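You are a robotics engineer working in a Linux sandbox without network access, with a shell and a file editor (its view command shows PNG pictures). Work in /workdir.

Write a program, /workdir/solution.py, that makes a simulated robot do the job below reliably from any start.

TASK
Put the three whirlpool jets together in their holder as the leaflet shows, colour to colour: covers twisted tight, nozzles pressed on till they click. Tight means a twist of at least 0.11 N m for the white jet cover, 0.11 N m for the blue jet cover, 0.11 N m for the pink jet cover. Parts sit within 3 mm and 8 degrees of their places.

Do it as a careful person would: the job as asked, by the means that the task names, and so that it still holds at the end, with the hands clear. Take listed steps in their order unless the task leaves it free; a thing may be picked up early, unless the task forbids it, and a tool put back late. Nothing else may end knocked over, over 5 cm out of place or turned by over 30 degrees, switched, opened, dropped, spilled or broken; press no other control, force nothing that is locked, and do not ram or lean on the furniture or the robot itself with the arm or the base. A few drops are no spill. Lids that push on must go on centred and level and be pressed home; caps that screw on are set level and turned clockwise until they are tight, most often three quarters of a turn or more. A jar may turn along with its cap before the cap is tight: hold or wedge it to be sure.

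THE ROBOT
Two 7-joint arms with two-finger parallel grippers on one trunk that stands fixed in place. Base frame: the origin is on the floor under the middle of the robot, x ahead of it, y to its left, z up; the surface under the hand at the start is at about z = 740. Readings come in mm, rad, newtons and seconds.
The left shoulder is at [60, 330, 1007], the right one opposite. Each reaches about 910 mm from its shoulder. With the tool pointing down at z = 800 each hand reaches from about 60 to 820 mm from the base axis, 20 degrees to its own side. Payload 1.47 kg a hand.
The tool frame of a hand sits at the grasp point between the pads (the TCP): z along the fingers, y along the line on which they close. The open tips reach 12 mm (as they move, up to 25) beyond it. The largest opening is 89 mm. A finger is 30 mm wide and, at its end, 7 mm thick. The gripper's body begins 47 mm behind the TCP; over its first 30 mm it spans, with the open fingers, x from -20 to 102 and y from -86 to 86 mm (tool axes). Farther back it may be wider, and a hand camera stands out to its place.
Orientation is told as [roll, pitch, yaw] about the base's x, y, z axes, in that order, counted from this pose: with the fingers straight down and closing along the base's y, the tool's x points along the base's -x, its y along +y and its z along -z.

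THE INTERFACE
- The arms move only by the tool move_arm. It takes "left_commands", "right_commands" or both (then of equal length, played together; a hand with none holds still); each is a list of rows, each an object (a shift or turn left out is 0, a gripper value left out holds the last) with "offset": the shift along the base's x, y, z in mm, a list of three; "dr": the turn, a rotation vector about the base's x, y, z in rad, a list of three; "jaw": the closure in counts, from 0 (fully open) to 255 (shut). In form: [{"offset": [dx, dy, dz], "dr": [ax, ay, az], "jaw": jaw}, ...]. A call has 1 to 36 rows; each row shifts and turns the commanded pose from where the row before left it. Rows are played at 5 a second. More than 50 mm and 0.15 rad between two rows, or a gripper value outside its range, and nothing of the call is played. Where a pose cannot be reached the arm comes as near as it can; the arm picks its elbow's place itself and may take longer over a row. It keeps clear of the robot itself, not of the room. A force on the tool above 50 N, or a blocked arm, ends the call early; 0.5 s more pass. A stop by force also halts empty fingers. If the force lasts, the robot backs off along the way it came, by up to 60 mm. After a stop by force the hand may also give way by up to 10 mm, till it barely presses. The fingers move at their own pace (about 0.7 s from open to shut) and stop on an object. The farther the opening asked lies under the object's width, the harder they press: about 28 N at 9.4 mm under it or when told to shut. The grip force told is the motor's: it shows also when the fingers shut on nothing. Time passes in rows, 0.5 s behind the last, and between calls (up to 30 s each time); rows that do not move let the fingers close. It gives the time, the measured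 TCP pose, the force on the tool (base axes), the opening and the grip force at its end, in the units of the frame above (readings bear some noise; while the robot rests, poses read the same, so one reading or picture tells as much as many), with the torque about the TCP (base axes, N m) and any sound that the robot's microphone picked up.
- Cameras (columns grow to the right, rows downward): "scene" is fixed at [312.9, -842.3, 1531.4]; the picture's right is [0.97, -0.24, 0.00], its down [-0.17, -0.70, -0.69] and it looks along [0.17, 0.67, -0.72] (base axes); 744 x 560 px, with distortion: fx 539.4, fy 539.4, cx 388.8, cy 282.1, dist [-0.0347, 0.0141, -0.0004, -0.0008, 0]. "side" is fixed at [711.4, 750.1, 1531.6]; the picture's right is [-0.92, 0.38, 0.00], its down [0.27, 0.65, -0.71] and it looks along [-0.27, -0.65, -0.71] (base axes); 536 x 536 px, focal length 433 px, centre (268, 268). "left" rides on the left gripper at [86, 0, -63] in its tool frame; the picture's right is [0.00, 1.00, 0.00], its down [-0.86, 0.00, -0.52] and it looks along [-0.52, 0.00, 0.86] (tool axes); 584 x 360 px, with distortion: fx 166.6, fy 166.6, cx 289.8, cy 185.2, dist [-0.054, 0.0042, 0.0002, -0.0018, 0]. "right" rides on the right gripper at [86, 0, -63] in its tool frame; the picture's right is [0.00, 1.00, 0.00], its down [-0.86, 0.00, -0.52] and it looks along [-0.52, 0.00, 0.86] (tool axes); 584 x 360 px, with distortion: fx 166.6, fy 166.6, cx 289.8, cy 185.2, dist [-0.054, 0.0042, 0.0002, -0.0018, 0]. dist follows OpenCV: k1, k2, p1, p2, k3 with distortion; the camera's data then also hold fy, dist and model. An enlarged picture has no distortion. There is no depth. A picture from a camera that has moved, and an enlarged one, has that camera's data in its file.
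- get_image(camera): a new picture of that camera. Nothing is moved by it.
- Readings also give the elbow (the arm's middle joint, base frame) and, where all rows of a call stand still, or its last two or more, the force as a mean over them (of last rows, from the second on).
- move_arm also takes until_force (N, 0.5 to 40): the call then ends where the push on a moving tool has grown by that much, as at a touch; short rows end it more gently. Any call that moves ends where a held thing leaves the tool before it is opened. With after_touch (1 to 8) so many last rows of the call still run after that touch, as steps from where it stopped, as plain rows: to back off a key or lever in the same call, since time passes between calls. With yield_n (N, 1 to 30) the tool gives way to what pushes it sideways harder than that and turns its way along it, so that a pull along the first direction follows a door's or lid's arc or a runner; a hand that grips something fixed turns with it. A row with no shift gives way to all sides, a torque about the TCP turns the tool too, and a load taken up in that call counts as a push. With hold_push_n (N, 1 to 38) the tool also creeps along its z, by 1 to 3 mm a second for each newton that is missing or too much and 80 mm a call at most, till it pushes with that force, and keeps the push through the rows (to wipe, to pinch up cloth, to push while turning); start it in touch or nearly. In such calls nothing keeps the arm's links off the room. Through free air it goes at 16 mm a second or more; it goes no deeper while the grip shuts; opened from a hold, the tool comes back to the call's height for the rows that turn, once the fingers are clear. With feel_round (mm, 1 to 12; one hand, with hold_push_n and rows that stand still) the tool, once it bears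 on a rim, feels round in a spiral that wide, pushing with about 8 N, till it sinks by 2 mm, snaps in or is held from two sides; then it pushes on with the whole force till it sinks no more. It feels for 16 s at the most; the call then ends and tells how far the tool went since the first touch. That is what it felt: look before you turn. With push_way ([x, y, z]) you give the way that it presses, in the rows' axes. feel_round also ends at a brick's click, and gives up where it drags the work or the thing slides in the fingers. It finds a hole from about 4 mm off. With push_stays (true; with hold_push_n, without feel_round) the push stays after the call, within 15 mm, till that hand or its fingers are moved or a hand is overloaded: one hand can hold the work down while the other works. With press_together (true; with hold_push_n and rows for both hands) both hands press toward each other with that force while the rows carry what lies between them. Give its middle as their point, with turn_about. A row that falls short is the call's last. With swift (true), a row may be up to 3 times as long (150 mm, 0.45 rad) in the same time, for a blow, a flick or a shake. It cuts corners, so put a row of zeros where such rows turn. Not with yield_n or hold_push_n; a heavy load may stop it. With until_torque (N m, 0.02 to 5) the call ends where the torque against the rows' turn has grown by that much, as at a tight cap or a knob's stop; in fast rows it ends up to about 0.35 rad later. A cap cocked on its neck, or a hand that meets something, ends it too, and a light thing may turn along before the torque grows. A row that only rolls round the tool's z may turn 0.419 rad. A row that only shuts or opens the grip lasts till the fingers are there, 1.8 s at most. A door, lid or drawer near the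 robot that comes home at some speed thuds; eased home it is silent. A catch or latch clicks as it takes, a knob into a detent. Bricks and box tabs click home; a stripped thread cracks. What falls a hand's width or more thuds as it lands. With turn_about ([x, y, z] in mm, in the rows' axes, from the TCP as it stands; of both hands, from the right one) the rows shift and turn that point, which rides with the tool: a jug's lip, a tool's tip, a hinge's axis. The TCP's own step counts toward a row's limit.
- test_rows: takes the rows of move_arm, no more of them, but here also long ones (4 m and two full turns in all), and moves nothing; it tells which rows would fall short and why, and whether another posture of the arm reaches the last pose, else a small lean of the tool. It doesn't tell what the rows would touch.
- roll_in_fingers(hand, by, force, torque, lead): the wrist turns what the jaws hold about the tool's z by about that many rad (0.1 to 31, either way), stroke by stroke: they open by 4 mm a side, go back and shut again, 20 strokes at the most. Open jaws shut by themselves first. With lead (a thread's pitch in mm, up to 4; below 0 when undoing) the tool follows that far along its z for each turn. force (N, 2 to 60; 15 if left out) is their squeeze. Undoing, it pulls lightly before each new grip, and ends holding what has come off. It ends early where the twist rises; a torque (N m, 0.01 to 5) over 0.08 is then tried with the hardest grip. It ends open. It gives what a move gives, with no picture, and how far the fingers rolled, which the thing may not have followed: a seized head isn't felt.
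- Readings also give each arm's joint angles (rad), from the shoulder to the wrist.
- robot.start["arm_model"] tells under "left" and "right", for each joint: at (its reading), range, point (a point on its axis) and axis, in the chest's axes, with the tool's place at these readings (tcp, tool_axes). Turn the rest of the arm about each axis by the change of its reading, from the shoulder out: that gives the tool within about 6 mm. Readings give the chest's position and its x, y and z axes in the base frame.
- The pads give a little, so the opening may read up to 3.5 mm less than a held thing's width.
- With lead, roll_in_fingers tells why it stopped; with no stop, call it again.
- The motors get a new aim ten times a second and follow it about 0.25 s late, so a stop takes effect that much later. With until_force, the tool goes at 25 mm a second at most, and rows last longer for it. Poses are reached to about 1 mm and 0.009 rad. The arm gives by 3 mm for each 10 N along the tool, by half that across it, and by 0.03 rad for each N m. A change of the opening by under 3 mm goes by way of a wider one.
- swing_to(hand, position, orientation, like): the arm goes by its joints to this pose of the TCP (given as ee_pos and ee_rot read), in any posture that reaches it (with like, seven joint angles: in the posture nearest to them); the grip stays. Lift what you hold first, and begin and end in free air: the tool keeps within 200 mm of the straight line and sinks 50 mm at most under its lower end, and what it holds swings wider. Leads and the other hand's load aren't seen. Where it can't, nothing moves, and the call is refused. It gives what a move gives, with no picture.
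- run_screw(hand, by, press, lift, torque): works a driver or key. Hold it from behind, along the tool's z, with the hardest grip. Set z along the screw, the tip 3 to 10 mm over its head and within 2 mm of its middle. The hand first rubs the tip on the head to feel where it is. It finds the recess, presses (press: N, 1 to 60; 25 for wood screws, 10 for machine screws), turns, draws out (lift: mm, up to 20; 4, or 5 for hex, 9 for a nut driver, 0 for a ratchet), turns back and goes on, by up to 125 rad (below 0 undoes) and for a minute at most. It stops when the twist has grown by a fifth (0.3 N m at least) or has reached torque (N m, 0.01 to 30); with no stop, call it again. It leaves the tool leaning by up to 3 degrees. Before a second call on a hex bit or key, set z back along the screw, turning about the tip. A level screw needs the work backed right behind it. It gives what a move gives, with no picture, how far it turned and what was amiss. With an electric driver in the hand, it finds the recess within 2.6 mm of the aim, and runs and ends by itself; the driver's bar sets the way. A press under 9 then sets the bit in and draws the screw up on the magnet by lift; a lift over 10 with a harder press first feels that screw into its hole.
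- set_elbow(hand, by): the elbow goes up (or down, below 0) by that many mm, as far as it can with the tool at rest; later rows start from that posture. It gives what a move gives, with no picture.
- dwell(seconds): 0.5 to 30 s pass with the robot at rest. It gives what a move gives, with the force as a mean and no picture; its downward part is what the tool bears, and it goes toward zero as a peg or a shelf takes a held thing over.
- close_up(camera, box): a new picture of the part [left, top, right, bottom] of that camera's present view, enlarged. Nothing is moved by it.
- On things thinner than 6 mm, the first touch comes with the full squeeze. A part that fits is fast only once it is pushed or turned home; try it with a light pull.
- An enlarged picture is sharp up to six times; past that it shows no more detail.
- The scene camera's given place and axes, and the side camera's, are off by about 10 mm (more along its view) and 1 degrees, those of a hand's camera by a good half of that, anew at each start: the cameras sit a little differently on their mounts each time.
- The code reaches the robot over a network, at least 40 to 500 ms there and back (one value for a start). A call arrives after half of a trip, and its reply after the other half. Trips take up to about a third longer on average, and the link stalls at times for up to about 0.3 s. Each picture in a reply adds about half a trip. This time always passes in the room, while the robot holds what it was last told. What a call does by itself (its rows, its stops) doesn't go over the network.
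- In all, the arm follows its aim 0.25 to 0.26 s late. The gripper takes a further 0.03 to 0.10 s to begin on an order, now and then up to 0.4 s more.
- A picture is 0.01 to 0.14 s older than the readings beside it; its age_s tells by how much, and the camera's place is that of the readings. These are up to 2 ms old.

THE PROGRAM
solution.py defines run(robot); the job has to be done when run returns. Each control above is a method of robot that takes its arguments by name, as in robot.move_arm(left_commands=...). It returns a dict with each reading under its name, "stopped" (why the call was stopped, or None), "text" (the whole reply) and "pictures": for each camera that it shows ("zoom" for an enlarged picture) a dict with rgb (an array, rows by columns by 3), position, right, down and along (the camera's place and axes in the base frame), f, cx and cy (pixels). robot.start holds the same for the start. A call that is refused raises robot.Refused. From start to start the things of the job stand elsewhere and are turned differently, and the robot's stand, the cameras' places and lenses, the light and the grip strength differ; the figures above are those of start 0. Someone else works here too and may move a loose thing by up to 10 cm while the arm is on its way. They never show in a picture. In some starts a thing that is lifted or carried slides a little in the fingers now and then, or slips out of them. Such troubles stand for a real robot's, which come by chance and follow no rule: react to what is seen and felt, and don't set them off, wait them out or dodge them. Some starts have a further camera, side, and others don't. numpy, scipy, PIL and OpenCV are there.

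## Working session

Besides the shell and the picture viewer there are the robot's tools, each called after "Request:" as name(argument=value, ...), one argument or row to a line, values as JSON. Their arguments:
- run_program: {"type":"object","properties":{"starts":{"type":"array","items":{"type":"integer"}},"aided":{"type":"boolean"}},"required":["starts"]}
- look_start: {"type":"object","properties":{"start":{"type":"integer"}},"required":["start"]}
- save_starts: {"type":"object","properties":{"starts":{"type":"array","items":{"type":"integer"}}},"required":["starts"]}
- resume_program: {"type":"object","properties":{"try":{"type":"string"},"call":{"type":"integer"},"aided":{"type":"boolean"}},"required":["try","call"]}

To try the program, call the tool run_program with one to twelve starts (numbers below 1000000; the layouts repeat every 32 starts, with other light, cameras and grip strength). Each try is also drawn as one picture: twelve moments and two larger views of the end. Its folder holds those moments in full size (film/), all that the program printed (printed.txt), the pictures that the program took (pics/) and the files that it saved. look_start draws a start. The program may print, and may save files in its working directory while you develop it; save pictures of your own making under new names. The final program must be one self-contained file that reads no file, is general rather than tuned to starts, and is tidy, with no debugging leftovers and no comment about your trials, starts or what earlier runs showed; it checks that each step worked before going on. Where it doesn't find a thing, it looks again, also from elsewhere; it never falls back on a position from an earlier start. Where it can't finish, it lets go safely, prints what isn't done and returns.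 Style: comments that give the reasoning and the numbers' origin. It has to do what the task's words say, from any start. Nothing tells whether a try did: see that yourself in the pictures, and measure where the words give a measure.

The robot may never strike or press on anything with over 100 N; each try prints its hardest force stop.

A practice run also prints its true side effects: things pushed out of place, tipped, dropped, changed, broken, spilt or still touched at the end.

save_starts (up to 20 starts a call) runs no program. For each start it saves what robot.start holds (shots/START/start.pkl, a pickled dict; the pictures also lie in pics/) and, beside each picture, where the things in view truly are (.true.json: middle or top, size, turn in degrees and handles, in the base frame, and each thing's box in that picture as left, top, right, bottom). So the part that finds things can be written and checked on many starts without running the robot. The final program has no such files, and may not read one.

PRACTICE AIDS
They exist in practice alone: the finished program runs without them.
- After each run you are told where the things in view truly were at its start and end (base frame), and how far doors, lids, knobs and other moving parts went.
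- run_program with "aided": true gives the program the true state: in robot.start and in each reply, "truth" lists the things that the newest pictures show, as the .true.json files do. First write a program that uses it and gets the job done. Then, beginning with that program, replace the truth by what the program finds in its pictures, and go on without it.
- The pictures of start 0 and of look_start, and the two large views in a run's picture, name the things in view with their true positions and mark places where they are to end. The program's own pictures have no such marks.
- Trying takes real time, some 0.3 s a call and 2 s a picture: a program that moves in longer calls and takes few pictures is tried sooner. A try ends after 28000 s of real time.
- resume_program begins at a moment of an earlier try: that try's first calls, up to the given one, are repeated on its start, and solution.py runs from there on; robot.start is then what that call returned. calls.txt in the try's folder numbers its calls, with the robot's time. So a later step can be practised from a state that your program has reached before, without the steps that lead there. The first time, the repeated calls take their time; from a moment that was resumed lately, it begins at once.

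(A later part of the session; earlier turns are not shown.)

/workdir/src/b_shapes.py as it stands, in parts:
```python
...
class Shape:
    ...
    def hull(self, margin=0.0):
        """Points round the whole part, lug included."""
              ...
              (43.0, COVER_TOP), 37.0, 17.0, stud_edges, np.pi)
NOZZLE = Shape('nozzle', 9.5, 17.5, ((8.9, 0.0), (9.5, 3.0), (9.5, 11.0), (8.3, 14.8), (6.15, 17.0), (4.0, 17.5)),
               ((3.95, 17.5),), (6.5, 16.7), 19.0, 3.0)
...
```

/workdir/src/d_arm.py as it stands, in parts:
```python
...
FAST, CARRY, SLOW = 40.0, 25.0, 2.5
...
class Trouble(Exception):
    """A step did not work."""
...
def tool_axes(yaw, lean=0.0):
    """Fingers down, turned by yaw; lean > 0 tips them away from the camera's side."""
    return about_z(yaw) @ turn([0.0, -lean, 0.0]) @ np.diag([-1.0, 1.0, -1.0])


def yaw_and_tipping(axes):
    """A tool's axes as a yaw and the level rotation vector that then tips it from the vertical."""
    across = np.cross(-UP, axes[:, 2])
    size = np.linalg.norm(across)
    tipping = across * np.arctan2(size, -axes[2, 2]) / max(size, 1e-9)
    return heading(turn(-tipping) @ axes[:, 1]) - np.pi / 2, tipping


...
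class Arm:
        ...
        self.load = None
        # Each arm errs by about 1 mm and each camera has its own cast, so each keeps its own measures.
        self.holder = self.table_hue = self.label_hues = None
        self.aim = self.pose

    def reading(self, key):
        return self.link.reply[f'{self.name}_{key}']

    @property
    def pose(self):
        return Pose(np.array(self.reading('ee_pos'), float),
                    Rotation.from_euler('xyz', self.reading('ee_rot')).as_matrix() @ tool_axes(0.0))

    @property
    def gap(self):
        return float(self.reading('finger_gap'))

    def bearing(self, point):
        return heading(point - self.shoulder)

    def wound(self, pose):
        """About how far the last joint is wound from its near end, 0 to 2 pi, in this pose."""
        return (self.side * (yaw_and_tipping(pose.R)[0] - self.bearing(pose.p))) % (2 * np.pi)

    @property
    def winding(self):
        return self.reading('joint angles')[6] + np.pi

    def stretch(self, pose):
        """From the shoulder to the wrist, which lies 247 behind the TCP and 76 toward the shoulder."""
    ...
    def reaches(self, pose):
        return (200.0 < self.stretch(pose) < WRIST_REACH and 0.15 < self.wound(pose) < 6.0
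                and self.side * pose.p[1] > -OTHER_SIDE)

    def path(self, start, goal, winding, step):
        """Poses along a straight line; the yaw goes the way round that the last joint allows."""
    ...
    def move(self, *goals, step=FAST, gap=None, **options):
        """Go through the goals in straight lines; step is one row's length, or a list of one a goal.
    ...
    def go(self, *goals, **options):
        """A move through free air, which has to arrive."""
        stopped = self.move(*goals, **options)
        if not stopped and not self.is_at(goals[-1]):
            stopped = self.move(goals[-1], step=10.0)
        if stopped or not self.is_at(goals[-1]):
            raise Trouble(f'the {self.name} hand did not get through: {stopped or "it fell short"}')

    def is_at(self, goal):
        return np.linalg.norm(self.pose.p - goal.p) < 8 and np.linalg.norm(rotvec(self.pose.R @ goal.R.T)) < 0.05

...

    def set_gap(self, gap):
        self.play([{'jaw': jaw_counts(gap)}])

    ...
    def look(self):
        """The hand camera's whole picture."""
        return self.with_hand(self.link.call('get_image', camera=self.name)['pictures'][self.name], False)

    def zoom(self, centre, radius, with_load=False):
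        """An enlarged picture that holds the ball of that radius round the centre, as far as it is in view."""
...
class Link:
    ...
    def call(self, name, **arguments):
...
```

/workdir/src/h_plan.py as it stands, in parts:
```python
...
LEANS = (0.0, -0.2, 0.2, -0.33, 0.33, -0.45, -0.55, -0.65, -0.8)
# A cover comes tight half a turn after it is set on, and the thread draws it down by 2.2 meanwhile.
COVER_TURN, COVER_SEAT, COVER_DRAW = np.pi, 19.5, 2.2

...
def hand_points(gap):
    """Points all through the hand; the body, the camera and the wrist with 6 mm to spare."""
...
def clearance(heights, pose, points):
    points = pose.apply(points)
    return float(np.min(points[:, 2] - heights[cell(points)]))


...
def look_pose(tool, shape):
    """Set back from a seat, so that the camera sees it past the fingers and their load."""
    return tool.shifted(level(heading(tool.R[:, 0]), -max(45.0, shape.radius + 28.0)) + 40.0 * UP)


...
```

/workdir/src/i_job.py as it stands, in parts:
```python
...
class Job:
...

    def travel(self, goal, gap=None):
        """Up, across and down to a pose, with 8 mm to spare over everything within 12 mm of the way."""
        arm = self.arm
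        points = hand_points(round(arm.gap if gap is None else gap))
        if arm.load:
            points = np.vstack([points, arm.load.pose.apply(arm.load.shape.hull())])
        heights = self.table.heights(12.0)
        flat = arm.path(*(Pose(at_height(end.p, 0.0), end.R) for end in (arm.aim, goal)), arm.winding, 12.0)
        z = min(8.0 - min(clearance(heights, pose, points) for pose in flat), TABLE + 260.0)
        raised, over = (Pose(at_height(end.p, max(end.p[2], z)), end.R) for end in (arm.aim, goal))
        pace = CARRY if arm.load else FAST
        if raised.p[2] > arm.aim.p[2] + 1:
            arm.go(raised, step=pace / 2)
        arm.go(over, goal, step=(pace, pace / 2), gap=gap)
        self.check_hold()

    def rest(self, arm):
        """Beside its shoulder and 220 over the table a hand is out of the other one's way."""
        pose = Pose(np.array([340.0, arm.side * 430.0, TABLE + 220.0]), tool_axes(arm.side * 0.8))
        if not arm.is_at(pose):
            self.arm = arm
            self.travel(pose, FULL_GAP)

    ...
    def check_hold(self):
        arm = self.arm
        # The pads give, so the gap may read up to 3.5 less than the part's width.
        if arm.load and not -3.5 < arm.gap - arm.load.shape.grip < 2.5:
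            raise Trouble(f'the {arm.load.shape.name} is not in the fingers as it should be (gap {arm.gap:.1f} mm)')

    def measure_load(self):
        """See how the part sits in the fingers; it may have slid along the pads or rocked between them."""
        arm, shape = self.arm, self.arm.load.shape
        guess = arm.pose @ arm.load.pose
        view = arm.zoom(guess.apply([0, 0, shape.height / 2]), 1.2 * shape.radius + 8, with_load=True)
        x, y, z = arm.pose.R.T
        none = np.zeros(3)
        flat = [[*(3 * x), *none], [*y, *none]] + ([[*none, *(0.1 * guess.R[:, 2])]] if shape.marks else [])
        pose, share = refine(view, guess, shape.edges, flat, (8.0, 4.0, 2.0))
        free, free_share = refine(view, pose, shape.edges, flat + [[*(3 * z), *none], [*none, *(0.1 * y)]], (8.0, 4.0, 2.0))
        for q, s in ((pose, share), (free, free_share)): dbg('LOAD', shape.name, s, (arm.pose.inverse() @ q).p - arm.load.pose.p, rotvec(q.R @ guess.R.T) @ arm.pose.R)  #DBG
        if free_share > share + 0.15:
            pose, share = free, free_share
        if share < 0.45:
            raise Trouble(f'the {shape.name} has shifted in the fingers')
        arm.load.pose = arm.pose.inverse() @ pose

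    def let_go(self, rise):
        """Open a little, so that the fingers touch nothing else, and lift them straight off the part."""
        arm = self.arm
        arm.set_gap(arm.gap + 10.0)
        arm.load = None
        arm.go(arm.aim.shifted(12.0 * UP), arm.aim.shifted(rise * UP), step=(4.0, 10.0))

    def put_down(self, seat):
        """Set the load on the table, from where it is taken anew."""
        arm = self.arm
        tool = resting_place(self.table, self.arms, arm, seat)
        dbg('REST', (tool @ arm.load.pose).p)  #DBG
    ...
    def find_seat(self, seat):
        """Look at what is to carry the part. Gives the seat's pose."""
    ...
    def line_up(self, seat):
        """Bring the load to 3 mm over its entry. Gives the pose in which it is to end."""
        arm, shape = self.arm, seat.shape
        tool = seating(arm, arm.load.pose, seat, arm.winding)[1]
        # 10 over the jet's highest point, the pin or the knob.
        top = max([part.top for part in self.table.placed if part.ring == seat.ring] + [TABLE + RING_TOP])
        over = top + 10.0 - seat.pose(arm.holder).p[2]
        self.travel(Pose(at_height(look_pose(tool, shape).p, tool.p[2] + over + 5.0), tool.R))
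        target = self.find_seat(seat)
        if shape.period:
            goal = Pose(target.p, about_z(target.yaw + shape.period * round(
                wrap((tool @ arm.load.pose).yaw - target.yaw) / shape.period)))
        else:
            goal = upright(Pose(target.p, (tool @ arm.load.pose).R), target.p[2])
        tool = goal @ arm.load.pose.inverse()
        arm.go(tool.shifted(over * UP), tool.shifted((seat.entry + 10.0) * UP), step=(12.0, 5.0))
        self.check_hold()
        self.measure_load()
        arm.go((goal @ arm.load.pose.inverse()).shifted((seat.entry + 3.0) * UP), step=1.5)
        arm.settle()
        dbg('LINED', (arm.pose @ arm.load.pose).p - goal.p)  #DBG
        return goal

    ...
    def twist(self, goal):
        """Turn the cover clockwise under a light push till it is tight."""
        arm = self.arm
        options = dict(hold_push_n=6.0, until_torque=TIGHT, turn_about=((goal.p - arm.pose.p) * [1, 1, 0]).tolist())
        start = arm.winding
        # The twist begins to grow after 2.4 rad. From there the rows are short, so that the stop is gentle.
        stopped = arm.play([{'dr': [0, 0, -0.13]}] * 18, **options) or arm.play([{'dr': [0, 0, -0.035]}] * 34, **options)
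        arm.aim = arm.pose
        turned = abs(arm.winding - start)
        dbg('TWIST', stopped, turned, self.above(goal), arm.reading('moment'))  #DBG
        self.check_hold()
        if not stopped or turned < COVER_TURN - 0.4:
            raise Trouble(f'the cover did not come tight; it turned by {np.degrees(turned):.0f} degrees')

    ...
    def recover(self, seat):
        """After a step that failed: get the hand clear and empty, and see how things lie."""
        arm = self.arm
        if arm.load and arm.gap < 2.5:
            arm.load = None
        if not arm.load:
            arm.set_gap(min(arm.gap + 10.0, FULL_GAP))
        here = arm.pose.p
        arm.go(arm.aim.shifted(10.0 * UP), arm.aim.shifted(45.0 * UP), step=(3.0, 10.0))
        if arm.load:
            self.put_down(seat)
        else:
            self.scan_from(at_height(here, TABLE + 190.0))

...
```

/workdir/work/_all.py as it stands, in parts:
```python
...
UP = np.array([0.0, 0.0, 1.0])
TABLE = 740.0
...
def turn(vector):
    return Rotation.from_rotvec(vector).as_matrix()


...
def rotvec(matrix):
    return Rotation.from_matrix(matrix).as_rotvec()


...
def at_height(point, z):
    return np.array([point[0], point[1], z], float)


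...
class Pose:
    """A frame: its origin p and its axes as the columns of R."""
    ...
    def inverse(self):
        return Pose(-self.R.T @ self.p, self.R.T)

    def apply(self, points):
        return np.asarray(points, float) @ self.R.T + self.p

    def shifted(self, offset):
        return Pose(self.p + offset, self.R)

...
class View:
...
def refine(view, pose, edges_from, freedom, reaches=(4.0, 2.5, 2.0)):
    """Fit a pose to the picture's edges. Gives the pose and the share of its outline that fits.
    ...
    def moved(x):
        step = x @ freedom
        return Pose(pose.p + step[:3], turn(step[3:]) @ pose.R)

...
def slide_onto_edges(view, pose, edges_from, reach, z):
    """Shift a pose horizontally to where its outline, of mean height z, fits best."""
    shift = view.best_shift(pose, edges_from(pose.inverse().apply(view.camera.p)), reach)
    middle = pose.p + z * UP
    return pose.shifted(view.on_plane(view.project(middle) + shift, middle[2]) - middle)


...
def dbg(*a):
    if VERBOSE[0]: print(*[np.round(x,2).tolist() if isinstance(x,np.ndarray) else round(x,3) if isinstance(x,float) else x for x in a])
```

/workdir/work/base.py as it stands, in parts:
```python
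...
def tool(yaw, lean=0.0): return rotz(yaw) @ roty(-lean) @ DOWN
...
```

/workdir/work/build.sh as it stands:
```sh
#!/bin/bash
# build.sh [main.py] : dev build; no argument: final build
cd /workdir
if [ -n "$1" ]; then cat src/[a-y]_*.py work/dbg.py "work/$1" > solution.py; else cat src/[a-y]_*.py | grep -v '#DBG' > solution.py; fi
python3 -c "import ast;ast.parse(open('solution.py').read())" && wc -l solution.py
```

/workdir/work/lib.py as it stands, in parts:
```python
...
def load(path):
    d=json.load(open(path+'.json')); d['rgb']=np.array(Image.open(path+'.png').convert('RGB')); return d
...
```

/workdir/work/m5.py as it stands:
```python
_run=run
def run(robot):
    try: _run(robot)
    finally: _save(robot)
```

```bash
cd /workdir && python3 - <<'E'
s=open('src/b_shapes.py').read()
s=s.replace("((8.9, 0.0), (9.5, 3.0), (9.5, 11.0),","((9.5, 0.0), (9.5, 11.0),")
open('src/b_shapes.py','w').write(s)
s=open('src/h_plan.py').read()
s=s.replace("draws it down by 2.2","draws it down by 2.6").replace("np.pi, 19.5, 2.2","np.pi, 20.4, 2.6")
open('src/h_plan.py','w').write(s)
s=open('src/d_arm.py').read()
s=s.replace('''    def set_gap(self''','''    @property
    def swivel(self):
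        """The third joint reads zero when the elbow is in the upright plane through shoulder and wrist."""
        return abs(self.reading('joint angles')[2])

    def raise_elbow(self):
        """Swing into the posture with the elbow in that plane. The tool may stray and sink by 50 meanwhile."""
        like = [-self.side * self.bearing(self.aim.p), 0.0, 0.0, 2.0, 0.0, 1.2, self.wound(self.aim) - np.pi]
        angles = Rotation.from_matrix(self.aim.R @ tool_axes(0.0).T).as_euler('xyz')
        self.link.call('swing_to', hand=self.name, position=self.aim.p.tolist(), orientation=angles.tolist(), like=like)
        if not self.is_at(self.aim):
            self.aim = self.pose

    def set_gap(self''')
open('src/d_arm.py','w').write(s)
s=open('src/i_job.py').read()
a=s.index('    def travel('); b=s.index('    def rest(')
s=s[:a]+'''    def safe_height(self, start, goal, gap=None):
        """The TCP's height that leaves 8 mm over everything within 12 mm of the hand and its load on this way."""
        arm = self.arm
        points = hand_points(round(arm.gap if gap is None else gap))
        if arm.load:
            points = np.vstack([points, arm.load.pose.apply(arm.load.shape.hull())])
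        heights = self.table.heights(12.0)
        flat = arm.path(*(Pose(at_height(end.p, 0.0), end.R) for end in (start, goal)), arm.wound(start), 12.0)
        return min(8.0 - min(clearance(heights, pose, points) for pose in flat), TABLE + 260.0)

    def cross(self, goal, gap=None):
        """Up, across and down to a pose. A load is kept low, so that it comes to no harm if it slips out."""
        arm = self.arm
        z = self.safe_height(arm.aim, goal, gap)
        raised, over = (Pose(at_height(end.p, max(end.p[2], z)), end.R) for end in (arm.aim, goal))
        pace = CARRY if arm.load else FAST
        if raised.p[2] > arm.aim.p[2] + 1:
            arm.go(raised, step=pace / 2)
        arm.go(over, goal, step=(pace, pace / 2), gap=gap)
        self.check_hold()

    def mend_posture(self):
        """The elbow drifts sideways as the hand turns. From 0.7 rad on the shoulder can flip over as the hand
        moves in or out, and then runs into its stop. Tells whether the hand was moved to mend that."""
        arm = self.arm
        if arm.swivel > 1.3:
            open_air = np.array([450.0, arm.side * 280.0, TABLE + 240.0])
            self.cross(Pose(open_air, tool_axes(arm.bearing(open_air) + arm.side * np.clip(arm.winding, 1.0, 5.0))))
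        elif arm.swivel > 0.6 and not arm.load:
            raised = Pose(at_height(arm.aim.p, max(arm.aim.p[2], self.safe_height(arm.aim, arm.aim) + 50)), arm.aim.R)
            if not arm.reaches(raised):
                return False
            arm.go(raised)
        else:
            return False
        arm.raise_elbow()
        return True

    def travel(self, goal, gap=None):
        self.mend_posture()
        self.cross(goal, gap)
        if self.mend_posture():
            self.cross(goal)

'''+s[b:]
a=s.index('    def measure_load('); b=s.index('    def let_go(')
s=s[:a]+'''    def measure_load(self):
        """See how the part sits in the fingers; it may have slid along the pads or rocked between them."""
        arm, shape = self.arm, self.arm.load.shape
        guess = arm.pose @ arm.load.pose
        view = arm.zoom(guess.apply([0, 0, shape.height / 2]), 1.2 * shape.radius + 10, with_load=True)
        x, y, z = arm.pose.R.T
        none = np.zeros(3)
        flat = [[*(3 * x), *none], [*y, *none]] + ([[*none, *(0.1 * guess.R[:, 2])]] if shape.marks else [])
        pose = slide_onto_edges(view, guess, shape.round_edges, 3.0, shape.height / 2)
        pose, share = refine(view, pose, shape.edges, flat, (8.0, 4.0, 2.0))
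        dbg('LOAD', shape.name, share, (arm.pose.inverse() @ pose).p - arm.load.pose.p, rotvec(pose.R @ guess.R.T) @ arm.pose.R)  #DBG
        # One picture tells a part's distance only to 1 mm, so its height is kept unless it has clearly moved.
        if share < 0.7 or np.linalg.norm(pose.p - guess.p) > 2.0:
            fits = []
            for rock in (0.0, 0.15, -0.15, 0.3, -0.3, 0.5, -0.5):
                trial = Pose(arm.pose.p + 20 * z, turn(rock * y)) @ guess.shifted(-arm.pose.p - 20 * z)
                trial = slide_onto_edges(view, trial, shape.round_edges, 12.0, shape.height / 2)
                fits.append(refine(view, trial, shape.edges, flat + [[*(5 * z), *none], [*none, *(0.2 * y)]],
                                   (12.0, 6.0, 3.0, 2.0)))
            free, free_share = max(fits, key=lambda fit: fit[1])
            dbg('FREE', shape.name, free_share, (arm.pose.inverse() @ free).p - arm.load.pose.p, rotvec(free.R @ guess.R.T) @ arm.pose.R)  #DBG
            if free_share > share + 0.05:
                pose, share = free, free_share
        if share < 0.5:
            raise Trouble(f'the {shape.name} has shifted in the fingers')
        arm.load.pose = arm.pose.inverse() @ pose

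'''+s[b:]
a=s.index("        # 10 over the jet's highest point"); b=s.index("        target = self.find_seat(seat)")
s=s[:a]+'''        look = look_pose(tool, shape)
        z = self.safe_height(look, tool)
        self.travel(Pose(at_height(look.p, z + 4.0), look.R))
'''+s[b:]
s=s.replace("arm.go(tool.shifted(over * UP), tool.shifted((seat.entry + 10.0) * UP), step=(12.0, 5.0))","arm.go(Pose(at_height(tool.p, z), tool.R), tool.shifted((seat.entry + 10.0) * UP), step=(12.0, 5.0))")
s=s.replace('''        start = arm.winding
''','''        start = yaw_and_tipping(arm.pose.R)[0]
''').replace("turned = abs(arm.winding - start)","turned = (start - yaw_and_tipping(arm.pose.R)[0] + 0.5) % (2 * np.pi) - 0.5")
s=s.replace("dbg('TWIST', stopped, turned","dbg('TWIST', bool(stopped), turned")
s=s.replace("arm.go(arm.aim.shifted(10.0 * UP), arm.aim.shifted(45.0 * UP), step=(3.0, 10.0))","arm.move(arm.aim.shifted(10.0 * UP), arm.aim.shifted(45.0 * UP), step=(3.0, 10.0))")
open('src/i_job.py','w').write(s)
E
bash work/build.sh m5.py
```

```text
1538 solution.py
```

Request:
run_program(
  starts=[1,2,3,4,5,9,12,13],
)

```text
start 1: the program ran to its end; ended at 1229 s after 655 calls; force stops 0; side effects: none; picture: runs/014_start1/film.png
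truly, at the start (base frame, mm): white jet housing middle [533.0, 327.0, 756.0], turned 167.0 degrees; ceramic bush middle [829.0, 104.0, 744.0], turned -94.0 degrees; impeller middle [450.0, -118.0, 752.0], turned 26.0 degrees; blue jet housing middle [729.0, 85.0, 756.0], turned -132.0 degrees; ceramic bush middle [749.0, -216.0, 744.0], turned 64.0 degrees; impeller middle [487.0, -22.0, 752.0], turned -146.0 degrees; pink jet housing middle [665.0, 301.0, 756.0], turned -70.0 degrees; ceramic bush middle [730.0, 200.0, 744.0], turned -169.0 degrees; impeller middle [797.0, 236.0, 752.0], turned 3.0 degrees; white jet cover middle [753.0, -471.0, 756.0], turned -179.0 degrees; white nozzle middle [662.0, -303.0, 749.0], turned 98.0 degrees; white nozzle middle [618.0, -352.0, 749.0], turned 40.0 degrees; blue jet cover middle [444.0, -529.0, 756.0], turned 43.0 degrees; blue nozzle middle [736.0, -39.0, 749.0], turned 175.0 degrees; blue nozzle middle [695.0, -53.0, 749.0], turned 151.0 degrees; pink jet cover middle [436.0, -346.0, 756.0], turned 54.0 degrees
truly, at the end (base frame, mm): white jet housing middle [596.0, 75.0, 764.0], turned -89.0 degrees; ceramic bush middle [601.0, -50.0, 756.0], turned -113.0 degrees; impeller middle [601.0, -176.0, 772.0], turned 3.0 degrees; blue jet housing middle [596.0, -51.0, 764.0], turned -90.0 degrees; ceramic bush middle [601.0, -176.0, 756.0], turned 63.0 degrees; impeller middle [601.0, 75.0, 772.0], turned -124.0 degrees; pink jet housing middle [596.0, -176.0, 764.0], turned -91.0 degrees; ceramic bush middle [601.0, 75.0, 756.0], turned 171.0 degrees; impeller middle [600.0, -51.0, 772.0], turned -14.0 degrees; white jet cover middle [601.0, 75.0, 784.0], turned 91.0 degrees; white nozzle middle [600.0, 109.0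, 789.0], turned -20.0 degrees; white nozzle middle [602.0, 41.0, 789.0], turned -96.0 degrees; blue jet cover middle [600.0, -51.0, 784.0], turned -89.0 degrees; blue nozzle middle [601.0, -85.0, 789.0], turned 100.0 degrees; blue nozzle middle [600.0, -17.0, 789.0], turned 76.0 degrees; pink jet cover middle [601.0, -176.0, 784.0], turned -91.0 degrees
155 s: the housing stopped 3 mm over its seat.
The impeller is no longer where it was; looking for it.

start 2: the program ran to its end; ended at 1116 s after 618 calls; force stops 0; side effects: none; picture: runs/014_start2/film.png
truly, at the start (base frame, mm): white jet housing middle [693.0, 377.0, 756.0], turned 51.0 degrees; ceramic bush middle [478.0, -15.0, 744.0], turned 96.0 degrees; impeller middle [862.0, 238.0, 752.0], turned -12.0 degrees; blue jet housing middle [470.0, 241.0, 756.0], turned -135.0 degrees; ceramic bush middle [567.0, 213.0, 744.0], turned -142.0 degrees; impeller middle [792.0, -152.0, 752.0], turned -14.0 degrees; pink jet housing middle [711.0, 190.0, 756.0], turned 179.0 degrees; ceramic bush middle [720.0, -97.0, 744.0], turned -78.0 degrees; impeller middle [732.0, -6.0, 752.0], turned 126.0 degrees; white jet cover middle [775.0, -394.0, 756.0], turned -44.0 degrees; white nozzle middle [763.0, -90.0, 749.0], turned 129.0 degrees; white nozzle middle [725.0, -176.0, 749.0], turned -24.0 degrees; blue jet cover middle [505.0, -533.0, 756.0], turned 27.0 degrees; blue nozzle middle [682.0, -168.0, 749.0], turned 25.0 degrees; blue nozzle middle [772.0, -278.0, 749.0], turned 53.0 degrees; pink jet cover middle [432.0, -204.0, 756.0], turned -103.0 degrees
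truly, at the end (base frame, mm): white jet housing middle [596.0, 74.0, 764.0], turned -90.0 degrees; ceramic bush middle [600.0, -176.0, 756.0], turned 54.0 degrees; impeller middle [601.0, -51.0, 772.0], turned -50.0 degrees; blue jet housing middle [596.0, -50.0, 764.0], turned -89.0 degrees; ceramic bush middle [600.0, 75.0, 756.0], turned -161.0 degrees; impeller middle [600.0, -176.0, 772.0], turned -17.0 degrees; pink jet housing middle [596.0, -176.0, 764.0], turned -90.0 degrees; ceramic bush middle [601.0, -51.0, 756.0], turned -24.0 degrees; impeller middle [600.0, 75.0, 772.0], turned 149.0 degrees; white jet cover middle [601.0, 74.0, 784.0], turned 91.0 degrees; white nozzle middle [601.0, 40.0, 789.0], turned -140.0 degrees; white nozzle middle [600.0, 108.0, 789.0], turned -112.0 degrees; blue jet cover middle [601.0, -50.0, 784.0], turned -88.0 degrees; blue nozzle middle [600.0, -16.0, 789.0], turned 164.0 degrees; blue nozzle middle [602.0, -84.0, 789.0], turned 72.0 degrees; pink jet cover middle [600.0, -176.0, 784.0], turned 89.0 degrees
The bush is not seen on its seat.
616 s: the right hand did not get through: stopped in row 5 (right hand): the held thing left the tool; the commanded pose is now the measured one.

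start 3: the program crashed; ended at 306 s after 215 calls; force stops 0; side effects: none; picture: runs/014_start3/film.png
truly, at the start (base frame, mm): white jet housing middle [335.0, 388.0, 756.0], turned -174.0 degrees; ceramic bush middle [618.0, 282.0, 744.0], turned -27.0 degrees; impeller middle [431.0, 262.0, 752.0], turned 14.0 degrees; blue jet housing middle [394.0, 75.0, 756.0], turned 130.0 degrees; ceramic bush middle [403.0, -67.0, 744.0], turned -79.0 degrees; impeller middle [682.0, 9.0, 752.0], turned 82.0 degrees; pink jet housing middle [629.0, 431.0, 756.0], turned -128.0 degrees; ceramic bush middle [761.0, -127.0, 744.0], turned 10.0 degrees; impeller middle [755.0, 203.0, 752.0], turned -113.0 degrees; white jet cover middle [727.0, -409.0, 756.0], turned 1.0 degrees; white nozzle middle [646.0, -244.0, 749.0], turned -115.0 degrees; white nozzle middle [711.0, 127.0, 749.0], turned 165.0 degrees; blue jet cover middle [429.0, -487.0, 756.0], turned 120.0 degrees; blue nozzle middle [757.0, -296.0, 749.0], turned 13.0 degrees; blue nozzle middle [737.0, -75.0, 749.0], turned 22.0 degrees; pink jet cover middle [327.0, -164.0, 756.0], turned -130.0 degrees
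truly, at the end (base frame, mm): white jet housing middle [546.0, 125.0, 764.0], turned -89.0 degrees; ceramic bush middle [618.0, 282.0, 744.0], turned -27.0 degrees; impeller middle [431.0, 262.0, 752.0], turned 14.0 degrees; blue jet housing middle [394.0, 75.0, 756.0], turned 130.0 degrees; ceramic bush middle [403.0, -67.0, 744.0], turned -79.0 degrees; impeller middle [682.0, 9.0, 752.0], turned 82.0 degrees; pink jet housing middle [625.0, 387.0, 756.0], turned -133.0 degrees; ceramic bush middle [761.0, -127.0, 744.0], turned 10.0 degrees; impeller middle [755.0, 203.0, 752.0], turned -113.0 degrees; white jet cover middle [727.0, -409.0, 756.0], turned 1.0 degrees; white nozzle middle [646.0, -244.0, 749.0], turned -115.0 degrees; white nozzle middle [711.0, 127.0, 749.0], turned 165.0 degrees; blue jet cover middle [429.0, -487.0, 756.0], turned 120.0 degrees; blue nozzle middle [757.0, -296.0, 749.0], turned 13.0 degrees; blue nozzle middle [737.0, -75.0, 749.0], turned 22.0 degrees; pink jet cover middle [327.0, -164.0, 756.0], turned -130.0 degrees
Traceback (most recent call last):
  File "solution.py", line 1537, in run
    try: _run(robot)
         ~~~~^^^^^^^
  File "solution.py", line 1509, in run
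    job.work()
    ~~~~~~~~^^
  File "solution.py", line 1500, in work
    self.fill(seat)
    ~~~~~~~~~^^^^^^
  File "solution.py", line 1495, in fill
    raise GiveUp('it failed again and again')
<run_path>.GiveUp: it failed again and again

start 4: the program crashed; ended at 545 s after 376 calls; force stops 0; side effects: none; picture: runs/014_start4/film.png
truly, at the start (base frame, mm): white jet housing middle [567.0, 473.0, 756.0], turned 107.0 degrees; ceramic bush middle [668.0, -68.0, 744.0], turned -179.0 degrees; impeller middle [446.0, 62.0, 752.0], turned -67.0 degrees; blue jet housing middle [443.0, 333.0, 756.0], turned 107.0 degrees; ceramic bush middle [443.0, 173.0, 744.0], turned 88.0 degrees; impeller middle [655.0, 57.0, 752.0], turned -155.0 degrees; pink jet housing middle [703.0, 356.0, 756.0], turned 13.0 degrees; ceramic bush middle [782.0, 238.0, 744.0], turned 67.0 degrees; impeller middle [691.0, 220.0, 752.0], turned -167.0 degrees; white jet cover middle [647.0, -392.0, 756.0], turned 78.0 degrees; white nozzle middle [748.0, -279.0, 749.0], turned -176.0 degrees; white nozzle middle [685.0, -131.0, 749.0], turned 16.0 degrees; blue jet cover middle [483.0, -466.0, 756.0], turned 157.0 degrees; blue nozzle middle [714.0, -71.0, 749.0], turned -171.0 degrees; blue nozzle middle [688.0, -241.0, 749.0], turned -82.0 degrees; pink jet cover middle [331.0, -240.0, 756.0], turned -4.0 degrees
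truly, at the end (base frame, mm): white jet housing middle [546.0, 125.0, 764.0], turned -90.0 degrees; ceramic bush middle [551.0, -126.0, 756.0], turned -170.0 degrees; impeller middle [551.0, 125.0, 772.0], turned -48.0 degrees; blue jet housing middle [546.0, -1.0, 764.0], turned -90.0 degrees; ceramic bush middle [551.0, 124.0, 756.0], turned 84.0 degrees; impeller middle [551.0, -126.0, 772.0], turned -175.0 degrees; pink jet housing middle [546.0, -126.0, 764.0], turned -91.0 degrees; ceramic bush middle [550.0, -1.0, 756.0], turned 48.0 degrees; impeller middle [550.0, -1.0, 772.0], turned 173.0 degrees; white jet cover middle [551.0, 125.0, 784.0], turned -90.0 degrees; white nozzle middle [748.0, -279.0, 749.0], turned -176.0 degrees; white nozzle middle [685.0, -131.0, 749.0], turned 16.0 degrees; blue jet cover middle [483.0, -466.0, 756.0], turned 157.0 degrees; blue nozzle middle [714.0, -71.0, 749.0], turned -171.0 degrees; blue nozzle middle [688.0, -241.0, 749.0], turned -82.0 degrees; pink jet cover middle [331.0, -240.0, 756.0], turned -4.0 degrees
100 s: the left hand did not get through: stopped in row 12 (left hand): the held thing left the tool; the commanded pose is now the measured one.
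Traceback (most recent call last):
  File "solution.py", line 1537, in run
    try: _run(robot)
         ~~~~^^^^^^^
  File "solution.py", line 1509, in run
    job.work()
    ~~~~~~~~^^
  File "solution.py", line 1500, in work
    self.fill(seat)
    ~~~~~~~~~^^^^^^
  File "solution.py", line 1487, in fill
    self.pick_up(seat)
    ~~~~~~~~~~~~^^^^^^
  File "solution.py", line 1264, in pick_up
    grasp = self.choose(seat)
  File "solution.py", line 1261, in choose
    raise GiveUp(f'no {seat.shape.name} for it was found within reach')
<run_path>.GiveUp: no cover for it was found within reach

start 5: the program ran to its end; ended at 1064 s after 648 calls; force stops 0; side effects: none; picture: runs/014_start5/film.png
truly, at the start (base frame, mm): white jet housing middle [492.0, 470.0, 756.0], turned 77.0 degrees; ceramic bush middle [602.0, -199.0, 744.0], turned 165.0 degrees; impeller middle [652.0, 312.0, 752.0], turned -156.0 degrees; blue jet housing middle [516.0, 304.0, 756.0], turned 45.0 degrees; ceramic bush middle [718.0, 400.0, 744.0], turned 179.0 degrees; impeller middle [767.0, -11.0, 752.0], turned -55.0 degrees; pink jet housing middle [807.0, 448.0, 756.0], turned -92.0 degrees; ceramic bush middle [771.0, 72.0, 744.0], turned -87.0 degrees; impeller middle [751.0, 267.0, 752.0], turned -154.0 degrees; white jet cover middle [785.0, -334.0, 756.0], turned -63.0 degrees; white nozzle middle [623.0, -355.0, 749.0], turned -148.0 degrees; white nozzle middle [783.0, -84.0, 749.0], turned 75.0 degrees; blue jet cover middle [537.0, -375.0, 756.0], turned -99.0 degrees; blue nozzle middle [749.0, -144.0, 749.0], turned 84.0 degrees; blue nozzle middle [389.0, -19.0, 749.0], turned -127.0 degrees; pink jet cover middle [388.0, -114.0,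 756.0], turned -167.0 degrees
truly, at the end (base frame, mm): white jet housing middle [596.0, 175.0, 764.0], turned -90.0 degrees; ceramic bush middle [601.0, -75.0, 756.0], turned -174.0 degrees; impeller middle [601.0, 175.0, 772.0], turned -176.0 degrees; blue jet housing middle [596.0, 50.0, 764.0], turned -89.0 degrees; ceramic bush middle [601.0, 175.0, 756.0], turned 159.0 degrees; impeller middle [601.0, 50.0, 772.0], turned -54.0 degrees; pink jet housing middle [596.0, -75.0, 764.0], turned -90.0 degrees; ceramic bush middle [601.0, 50.0, 756.0], turned -103.0 degrees; impeller middle [601.0, -75.0, 772.0], turned 168.0 degrees; white jet cover middle [601.0, 175.0, 784.0], turned -90.0 degrees; white nozzle middle [600.0, 209.0, 789.0], turned 48.0 degrees; white nozzle middle [601.0, 141.0, 789.0], turned 165.0 degrees; blue jet cover middle [601.0, 50.0, 784.0], turned -89.0 degrees; blue nozzle middle [601.0, 16.0, 789.0], turned 100.0 degrees; blue nozzle middle [600.0, 84.0, 789.0], turned -36.0 degrees; pink jet cover middle [601.0, -75.0, 784.0], turned -89.0 degrees
The cover is no longer where it was; looking for it.

start 9: the program ran to its end; ended at 991 s after 570 calls; force stops 0; side effects: none; picture: runs/014_start9/film.png
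truly, at the start (base frame, mm): white jet housing middle [547.0, 497.0, 756.0], turned 45.0 degrees; ceramic bush middle [648.0, -105.0, 744.0], turned 41.0 degrees; impeller middle [673.0, 274.0, 752.0], turned -177.0 degrees; blue jet housing middle [550.0, 302.0, 756.0], turned 173.0 degrees; ceramic bush middle [653.0, -197.0, 744.0], turned -148.0 degrees; impeller middle [374.0, -18.0, 752.0], turned -98.0 degrees; pink jet housing middle [682.0, 411.0, 756.0], turned 180.0 degrees; ceramic bush middle [789.0, 317.0, 744.0], turned -7.0 degrees; impeller middle [840.0, 255.0, 752.0], turned -34.0 degrees; white jet cover middle [654.0, -298.0, 756.0], turned -132.0 degrees; white nozzle middle [849.0, -334.0, 749.0], turned 50.0 degrees; white nozzle middle [740.0, -154.0, 749.0], turned -57.0 degrees; blue jet cover middle [588.0, -469.0, 756.0], turned 51.0 degrees; blue nozzle middle [716.0, 77.0, 749.0], turned 137.0 degrees; blue nozzle middle [645.0, 17.0, 749.0], turned 118.0 degrees; pink jet cover middle [462.0, -307.0, 756.0], turned 43.0 degrees
truly, at the end (base frame, mm): white jet housing middle [545.0, 125.0, 764.0], turned -90.0 degrees; ceramic bush middle [549.0, 126.0, 756.0], turned 61.0 degrees; impeller middle [549.0, 126.0, 772.0], turned 164.0 degrees; blue jet housing middle [546.0, -1.0, 764.0], turned -90.0 degrees; ceramic bush middle [551.0, -126.0, 756.0], turned -127.0 degrees; impeller middle [550.0, -125.0, 772.0], turned -118.0 degrees; pink jet housing middle [546.0, -125.0, 764.0], turned -90.0 degrees; ceramic bush middle [550.0, -1.0, 756.0], turned -26.0 degrees; impeller middle [550.0, -1.0, 772.0], turned -71.0 degrees; white jet cover middle [550.0, 125.0, 784.0], turned 92.0 degrees; white nozzle middle [551.0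, 91.0, 789.0], turned 79.0 degrees; white nozzle middle [549.0, 159.0, 789.0], turned -160.0 degrees; blue jet cover middle [551.0, -1.0, 784.0], turned -89.0 degrees; blue nozzle middle [551.0, -35.0, 789.0], turned 122.0 degrees; blue nozzle middle [550.0, 33.0, 789.0], turned -135.0 degrees; pink jet cover middle [551.0, -125.0, 784.0], turned -89.0 degrees
The cover is no longer where it was; looking for it.

start 12: the program ran to its end; ended at 896 s after 557 calls; force stops 0; side effects: none; picture: runs/014_start12/film.png
truly, at the start (base frame, mm): white jet housing middle [357.0, 324.0, 756.0], turned 25.0 degrees; ceramic bush middle [382.0, 109.0, 744.0], turned -107.0 degrees; impeller middle [713.0, -57.0, 752.0], turned -51.0 degrees; blue jet housing middle [529.0, 309.0, 756.0], turned 76.0 degrees; ceramic bush middle [509.0, -249.0, 744.0], turned 149.0 degrees; impeller middle [685.0, 81.0, 752.0], turned -172.0 degrees; pink jet housing middle [693.0, 410.0, 756.0], turned 142.0 degrees; ceramic bush middle [677.0, 198.0, 744.0], turned -2.0 degrees; impeller middle [751.0, 272.0, 752.0], turned 52.0 degrees; white jet cover middle [623.0, -288.0, 756.0], turned -85.0 degrees; white nozzle middle [689.0, 22.0, 749.0], turned 130.0 degrees; white nozzle middle [771.0, 195.0, 749.0], turned -162.0 degrees; blue jet cover middle [559.0, -424.0, 756.0], turned 92.0 degrees; blue nozzle middle [819.0, -209.0, 749.0], turned -163.0 degrees; blue nozzle middle [711.0, -202.0, 749.0], turned -63.0 degrees; pink jet cover middle [389.0, -215.0, 756.0], turned -50.0 degrees
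truly, at the end (base frame, mm): white jet housing middle [546.0, 124.0, 764.0], turned -90.0 degrees; ceramic bush middle [551.0, 0.0, 756.0], turned -128.0 degrees; impeller middle [551.0, 0.0, 772.0], turned -51.0 degrees; blue jet housing middle [546.0, 0.0, 764.0], turned -89.0 degrees; ceramic bush middle [550.0, -126.0, 756.0], turned 171.0 degrees; impeller middle [550.0, 124.0, 772.0], turned -172.0 degrees; pink jet housing middle [546.0, -126.0, 764.0], turned -90.0 degrees; ceramic bush middle [550.0, 124.0, 756.0], turned 1.0 degrees; impeller middle [550.0, -126.0, 772.0], turned 32.0 degrees; white jet cover middle [550.0, 124.0, 784.0], turned 90.0 degrees; white nozzle middle [550.0, 158.0, 789.0], turned 25.0 degrees; white nozzle middle [550.0, 90.0, 789.0], turned -175.0 degrees; blue jet cover middle [551.0, 0.0, 784.0], turned 91.0 degrees; blue nozzle middle [552.0, -34.0, 789.0], turned -117.0 degrees; blue nozzle middle [550.0, 34.0, 789.0], turned 88.0 degrees; pink jet cover middle [550.0, -126.0, 784.0], turned -90.0 degrees

start 13: the program ran to its end; ended at 1085 s after 608 calls; force stops 0; side effects: none; picture: runs/014_start13/film.png
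truly, at the start (base frame, mm): white jet housing middle [707.0, 451.0, 756.0], turned 9.0 degrees; ceramic bush middle [692.0, -24.0, 744.0], turned -34.0 degrees; impeller middle [572.0, 296.0, 752.0], turned 86.0 degrees; blue jet housing middle [403.0, 327.0, 756.0], turned 137.0 degrees; ceramic bush middle [744.0, -21.0, 744.0], turned -34.0 degrees; impeller middle [639.0, 214.0, 752.0], turned 22.0 degrees; pink jet housing middle [842.0, 296.0, 756.0], turned 39.0 degrees; ceramic bush middle [774.0, -125.0, 744.0], turned 76.0 degrees; impeller middle [457.0, 120.0, 752.0], turned -44.0 degrees; white jet cover middle [722.0, -425.0, 756.0], turned -30.0 degrees; white nozzle middle [722.0, -253.0, 749.0], turned -155.0 degrees; white nozzle middle [718.0, 121.0, 749.0], turned -80.0 degrees; blue jet cover middle [530.0, -559.0, 756.0], turned -69.0 degrees; blue nozzle middle [431.0, -80.0, 749.0], turned -18.0 degrees; blue nozzle middle [829.0, -101.0, 749.0], turned 28.0 degrees; pink jet cover middle [430.0, -359.0, 756.0], turned 121.0 degrees
truly, at the end (base frame, mm): white jet housing middle [596.0, 74.0, 764.0], turned -91.0 degrees; ceramic bush middle [600.0, 74.0, 756.0], turned -21.0 degrees; impeller middle [601.0, -51.0, 772.0], turned 105.0 degrees; blue jet housing middle [596.0, -50.0, 764.0], turned -90.0 degrees; ceramic bush middle [601.0, -51.0, 756.0], turned -45.0 degrees; impeller middle [601.0, -175.0, 772.0], turned -38.0 degrees; pink jet housing middle [596.0, -175.0, 764.0], turned -90.0 degrees; ceramic bush middle [601.0, -175.0, 756.0], turned 131.0 degrees; impeller middle [600.0, 74.0, 772.0], turned -50.0 degrees; white jet cover middle [600.0, 74.0, 784.0], turned -91.0 degrees; white nozzle middle [600.0, 40.0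, 789.0], turned -36.0 degrees; white nozzle middle [600.0, 108.0, 789.0], turned 161.0 degrees; blue jet cover middle [601.0, -50.0, 784.0], turned 90.0 degrees; blue nozzle middle [601.0, -16.0, 789.0], turned 74.0 degrees; blue nozzle middle [601.0, -84.0, 789.0], turned 74.0 degrees; pink jet cover middle [601.0, -175.0, 784.0], turned 91.0 degrees
The housing is no longer where it was; looking for it.
```

```bash
cd /workdir
cat > work/lg.sh <<'E'
#!/bin/bash
# lg.sh run from to : compact log between call numbers
awk -v a=$2 -v b=$3 '/^  #/{c=substr($1,2)+0} c>=a && c<=b' /workdir/runs/$1/debug.txt | grep -vE "^  +(yaw|ident)" | sed -E "s/, /,/g; s/ r\[[^]]*\]//; s/ j7 [-0-9.]+//; s/; the commanded pose is now the measured one//; s/'turn_about':[^]]*\]//" | cut -c1-${4:-170}
E
chmod +x work/lg.sh
grep -E "^(GRASP|REST|=====)" runs/014_start3/debug.txt | cut -c1-150 | head -9; echo; grep -n -m1 -B12 -A22 TROUBLE runs/014_start4/debug.txt | grep -vE "^[0-9]+-  +(yaw|ident)" | sed -E "s/, /,/g; s/ r\[[^]]*\]//" | cut -c1-190; grep "FOUND cover" runs/014_start4/debug.txt
```

```text
===== housing 2 0 67
GRASP left housing [337.54, 383.73, 740.37] yaw/tip -2.195 [0.0, -0.0, 0.0] wound 3.897 stretch 207.601 cost 2.908
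===== housing 0 0 89
GRASP left housing [634.04, 427.16, 740.37] yaw/tip -0.133 [0.0, -0.0, 0.0] wound 5.982 stretch 506.572 cost 11.41
REST [628.0, 384.0, 740.37]
GRASP left housing [629.24, 384.74, 740.37] yaw/tip -0.217 [0.0, -0.0, 0.0] wound 5.97 stretch 496.247 cost 11.31
REST [628.0, 384.0, 740.37]
GRASP left housing [629.18, 383.73, 740.37] yaw/tip -0.216 [0.0, -0.0, 0.0] wound 5.973 stretch 496.09 cost 11.304
REST [628.0, 384.0, 740.37]

127-SEE housing 0.933 moved [0.2,-0.4,0.0] yaw -11.649
128-  #74 t88 l n6  p[560.9,470.9,806.7] F[0.5,-0.6,-0.7] M-0.03 gap 19.6/0 j7 -0.16 
129-  #75 t90 l n6 {'until_force': 8.0} p[561.0,472.2,788.1] F[0.2,0.6,-0.2] M0.03 gap 19.6/0 j7 -0.18 
130-  #76 t91 l n3  p[561.4,471.2,788.4] F[0.8,0.3,0.3] M-0.01 gap 19.6/0 j7 -0.17 
131-  #77 t93 l n7 {'until_force': 8.0} p[561.8,470.0,778.6] F[-0.3,0.2,0.2] M0.02 gap 19.6/0 j7 -0.17 
132-  #78 t94 l n1  p[561.8,470.1,778.7] F[0.23,-0.09,-0.14] M-0.03 gap 6.0/26 j7 -0.17 
133-HELD [0.74,-1.21,38.2] gap 6.0
134-  #79 pic close_up
135-LOAD housing 0.836 [0.11,0.13,0.0] [0.0,0.0,-0.01]
136-  #80 t96 l n4  p[562.0,471.3,787.8] F[0.3,-0.2,0.0] M-0.01 gap 6.0/27 j7 -0.17 
137-  #81 t97 l n4  p[562.4,471.4,813.8] F[0.2,1.0,-0.6] M0.02 gap 6.0/27 j7 -0.14 
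138-  #82 t100 l n27  p[587.0,325.5,815.3] F[0.1,0.0,0.0] M-0.06 gap 0.0/23 j7 -1.15 stopped in row 12 (left hand): the held thing left the tool; the commanded pose is now the measured one
139:TROUBLE the left hand did not get through: stopped in row 12 (left hand): the held thing left the tool; the commanded pose is now the measured one
140-  #83 t101 l n1  p[586.9,327.3,815.2] F[-0.12,-0.13,0.21] M0.02 gap 10.1/0 j7 -1.15 
141-  #84 t104 l n9  p[587.7,327.5,860.3] F[-0.7,-0.2,0.1] M0.03 gap 10.1/0 j7 -1.14 
142-  #85 t107 l n15  p[586.9,328.5,930.5] F[0.07,-0.24,0.29] M0.0 gap 88.7/0 j7 -2.81 
143-  #86 pic get_image
144-  #87 pic close_up
148-FOUND housing 2 [574.27,376.84,740.4] -33.283 0.0
149-GRASP left housing [574.27,376.84,740.4] yaw/tip -3.722 [0.0,-0.0,0.0] wound 2.47 stretch 440.827 cost 1.898
150-  #88 t112 l n19  p[574.8,377.4,808.2] F[0.1,0.01,-0.06] M-0.01 gap 88.7/0 j7 -0.73 
151-  #89 pic close_up
153-SEE housing 0.9 moved [0.07,0.24,0.0] yaw 0.663
154-  #90 t114 l n2  p[575.4,377.7,808.3] F[0.1,-0.4,-0.3] M-0.02 gap 19.8/0 j7 -0.72 
155-  #91 t116 l n6 {'until_force': 8.0} p[574.7,377.0,789.2] F[0.4,0.5,0.0] M0.01 gap 19.8/0 j7 -0.74 
156-  #92 t118 l n7 {'until_force': 8.0} p[574.9,377.8,779.3] F[-0.4,0.9,-0.1] M0.01 gap 19.8/0 j7 -0.74 
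157-  #93 t119 l n1  p[575.6,377.6,779.6] F[-0.11,0.03,-0.04] M0.01 gap 5.8/27 j7 -0.74 
158-HELD [-0.01,0.98,38.9] gap 5.8
159-  #94 pic close_up
160-LOAD housing 0.814 [-1.34,0.51,0.0] [0.0,0.0,0.0]
161-  #95 t121 l n4  p[575.5,377.6,789.1] F[-0.4,0.7,0.3] M0.02 gap 5.8/28 j7 -0.74 
FOUND cover 1 [483.72, -466.17, 739.23] 156.875 0.0
FOUND cover 2 [647.71, -391.53, 739.23] 78.219 0.0
FOUND cover 0 [331.46, -239.35, 739.23] 176.136 0.0
```

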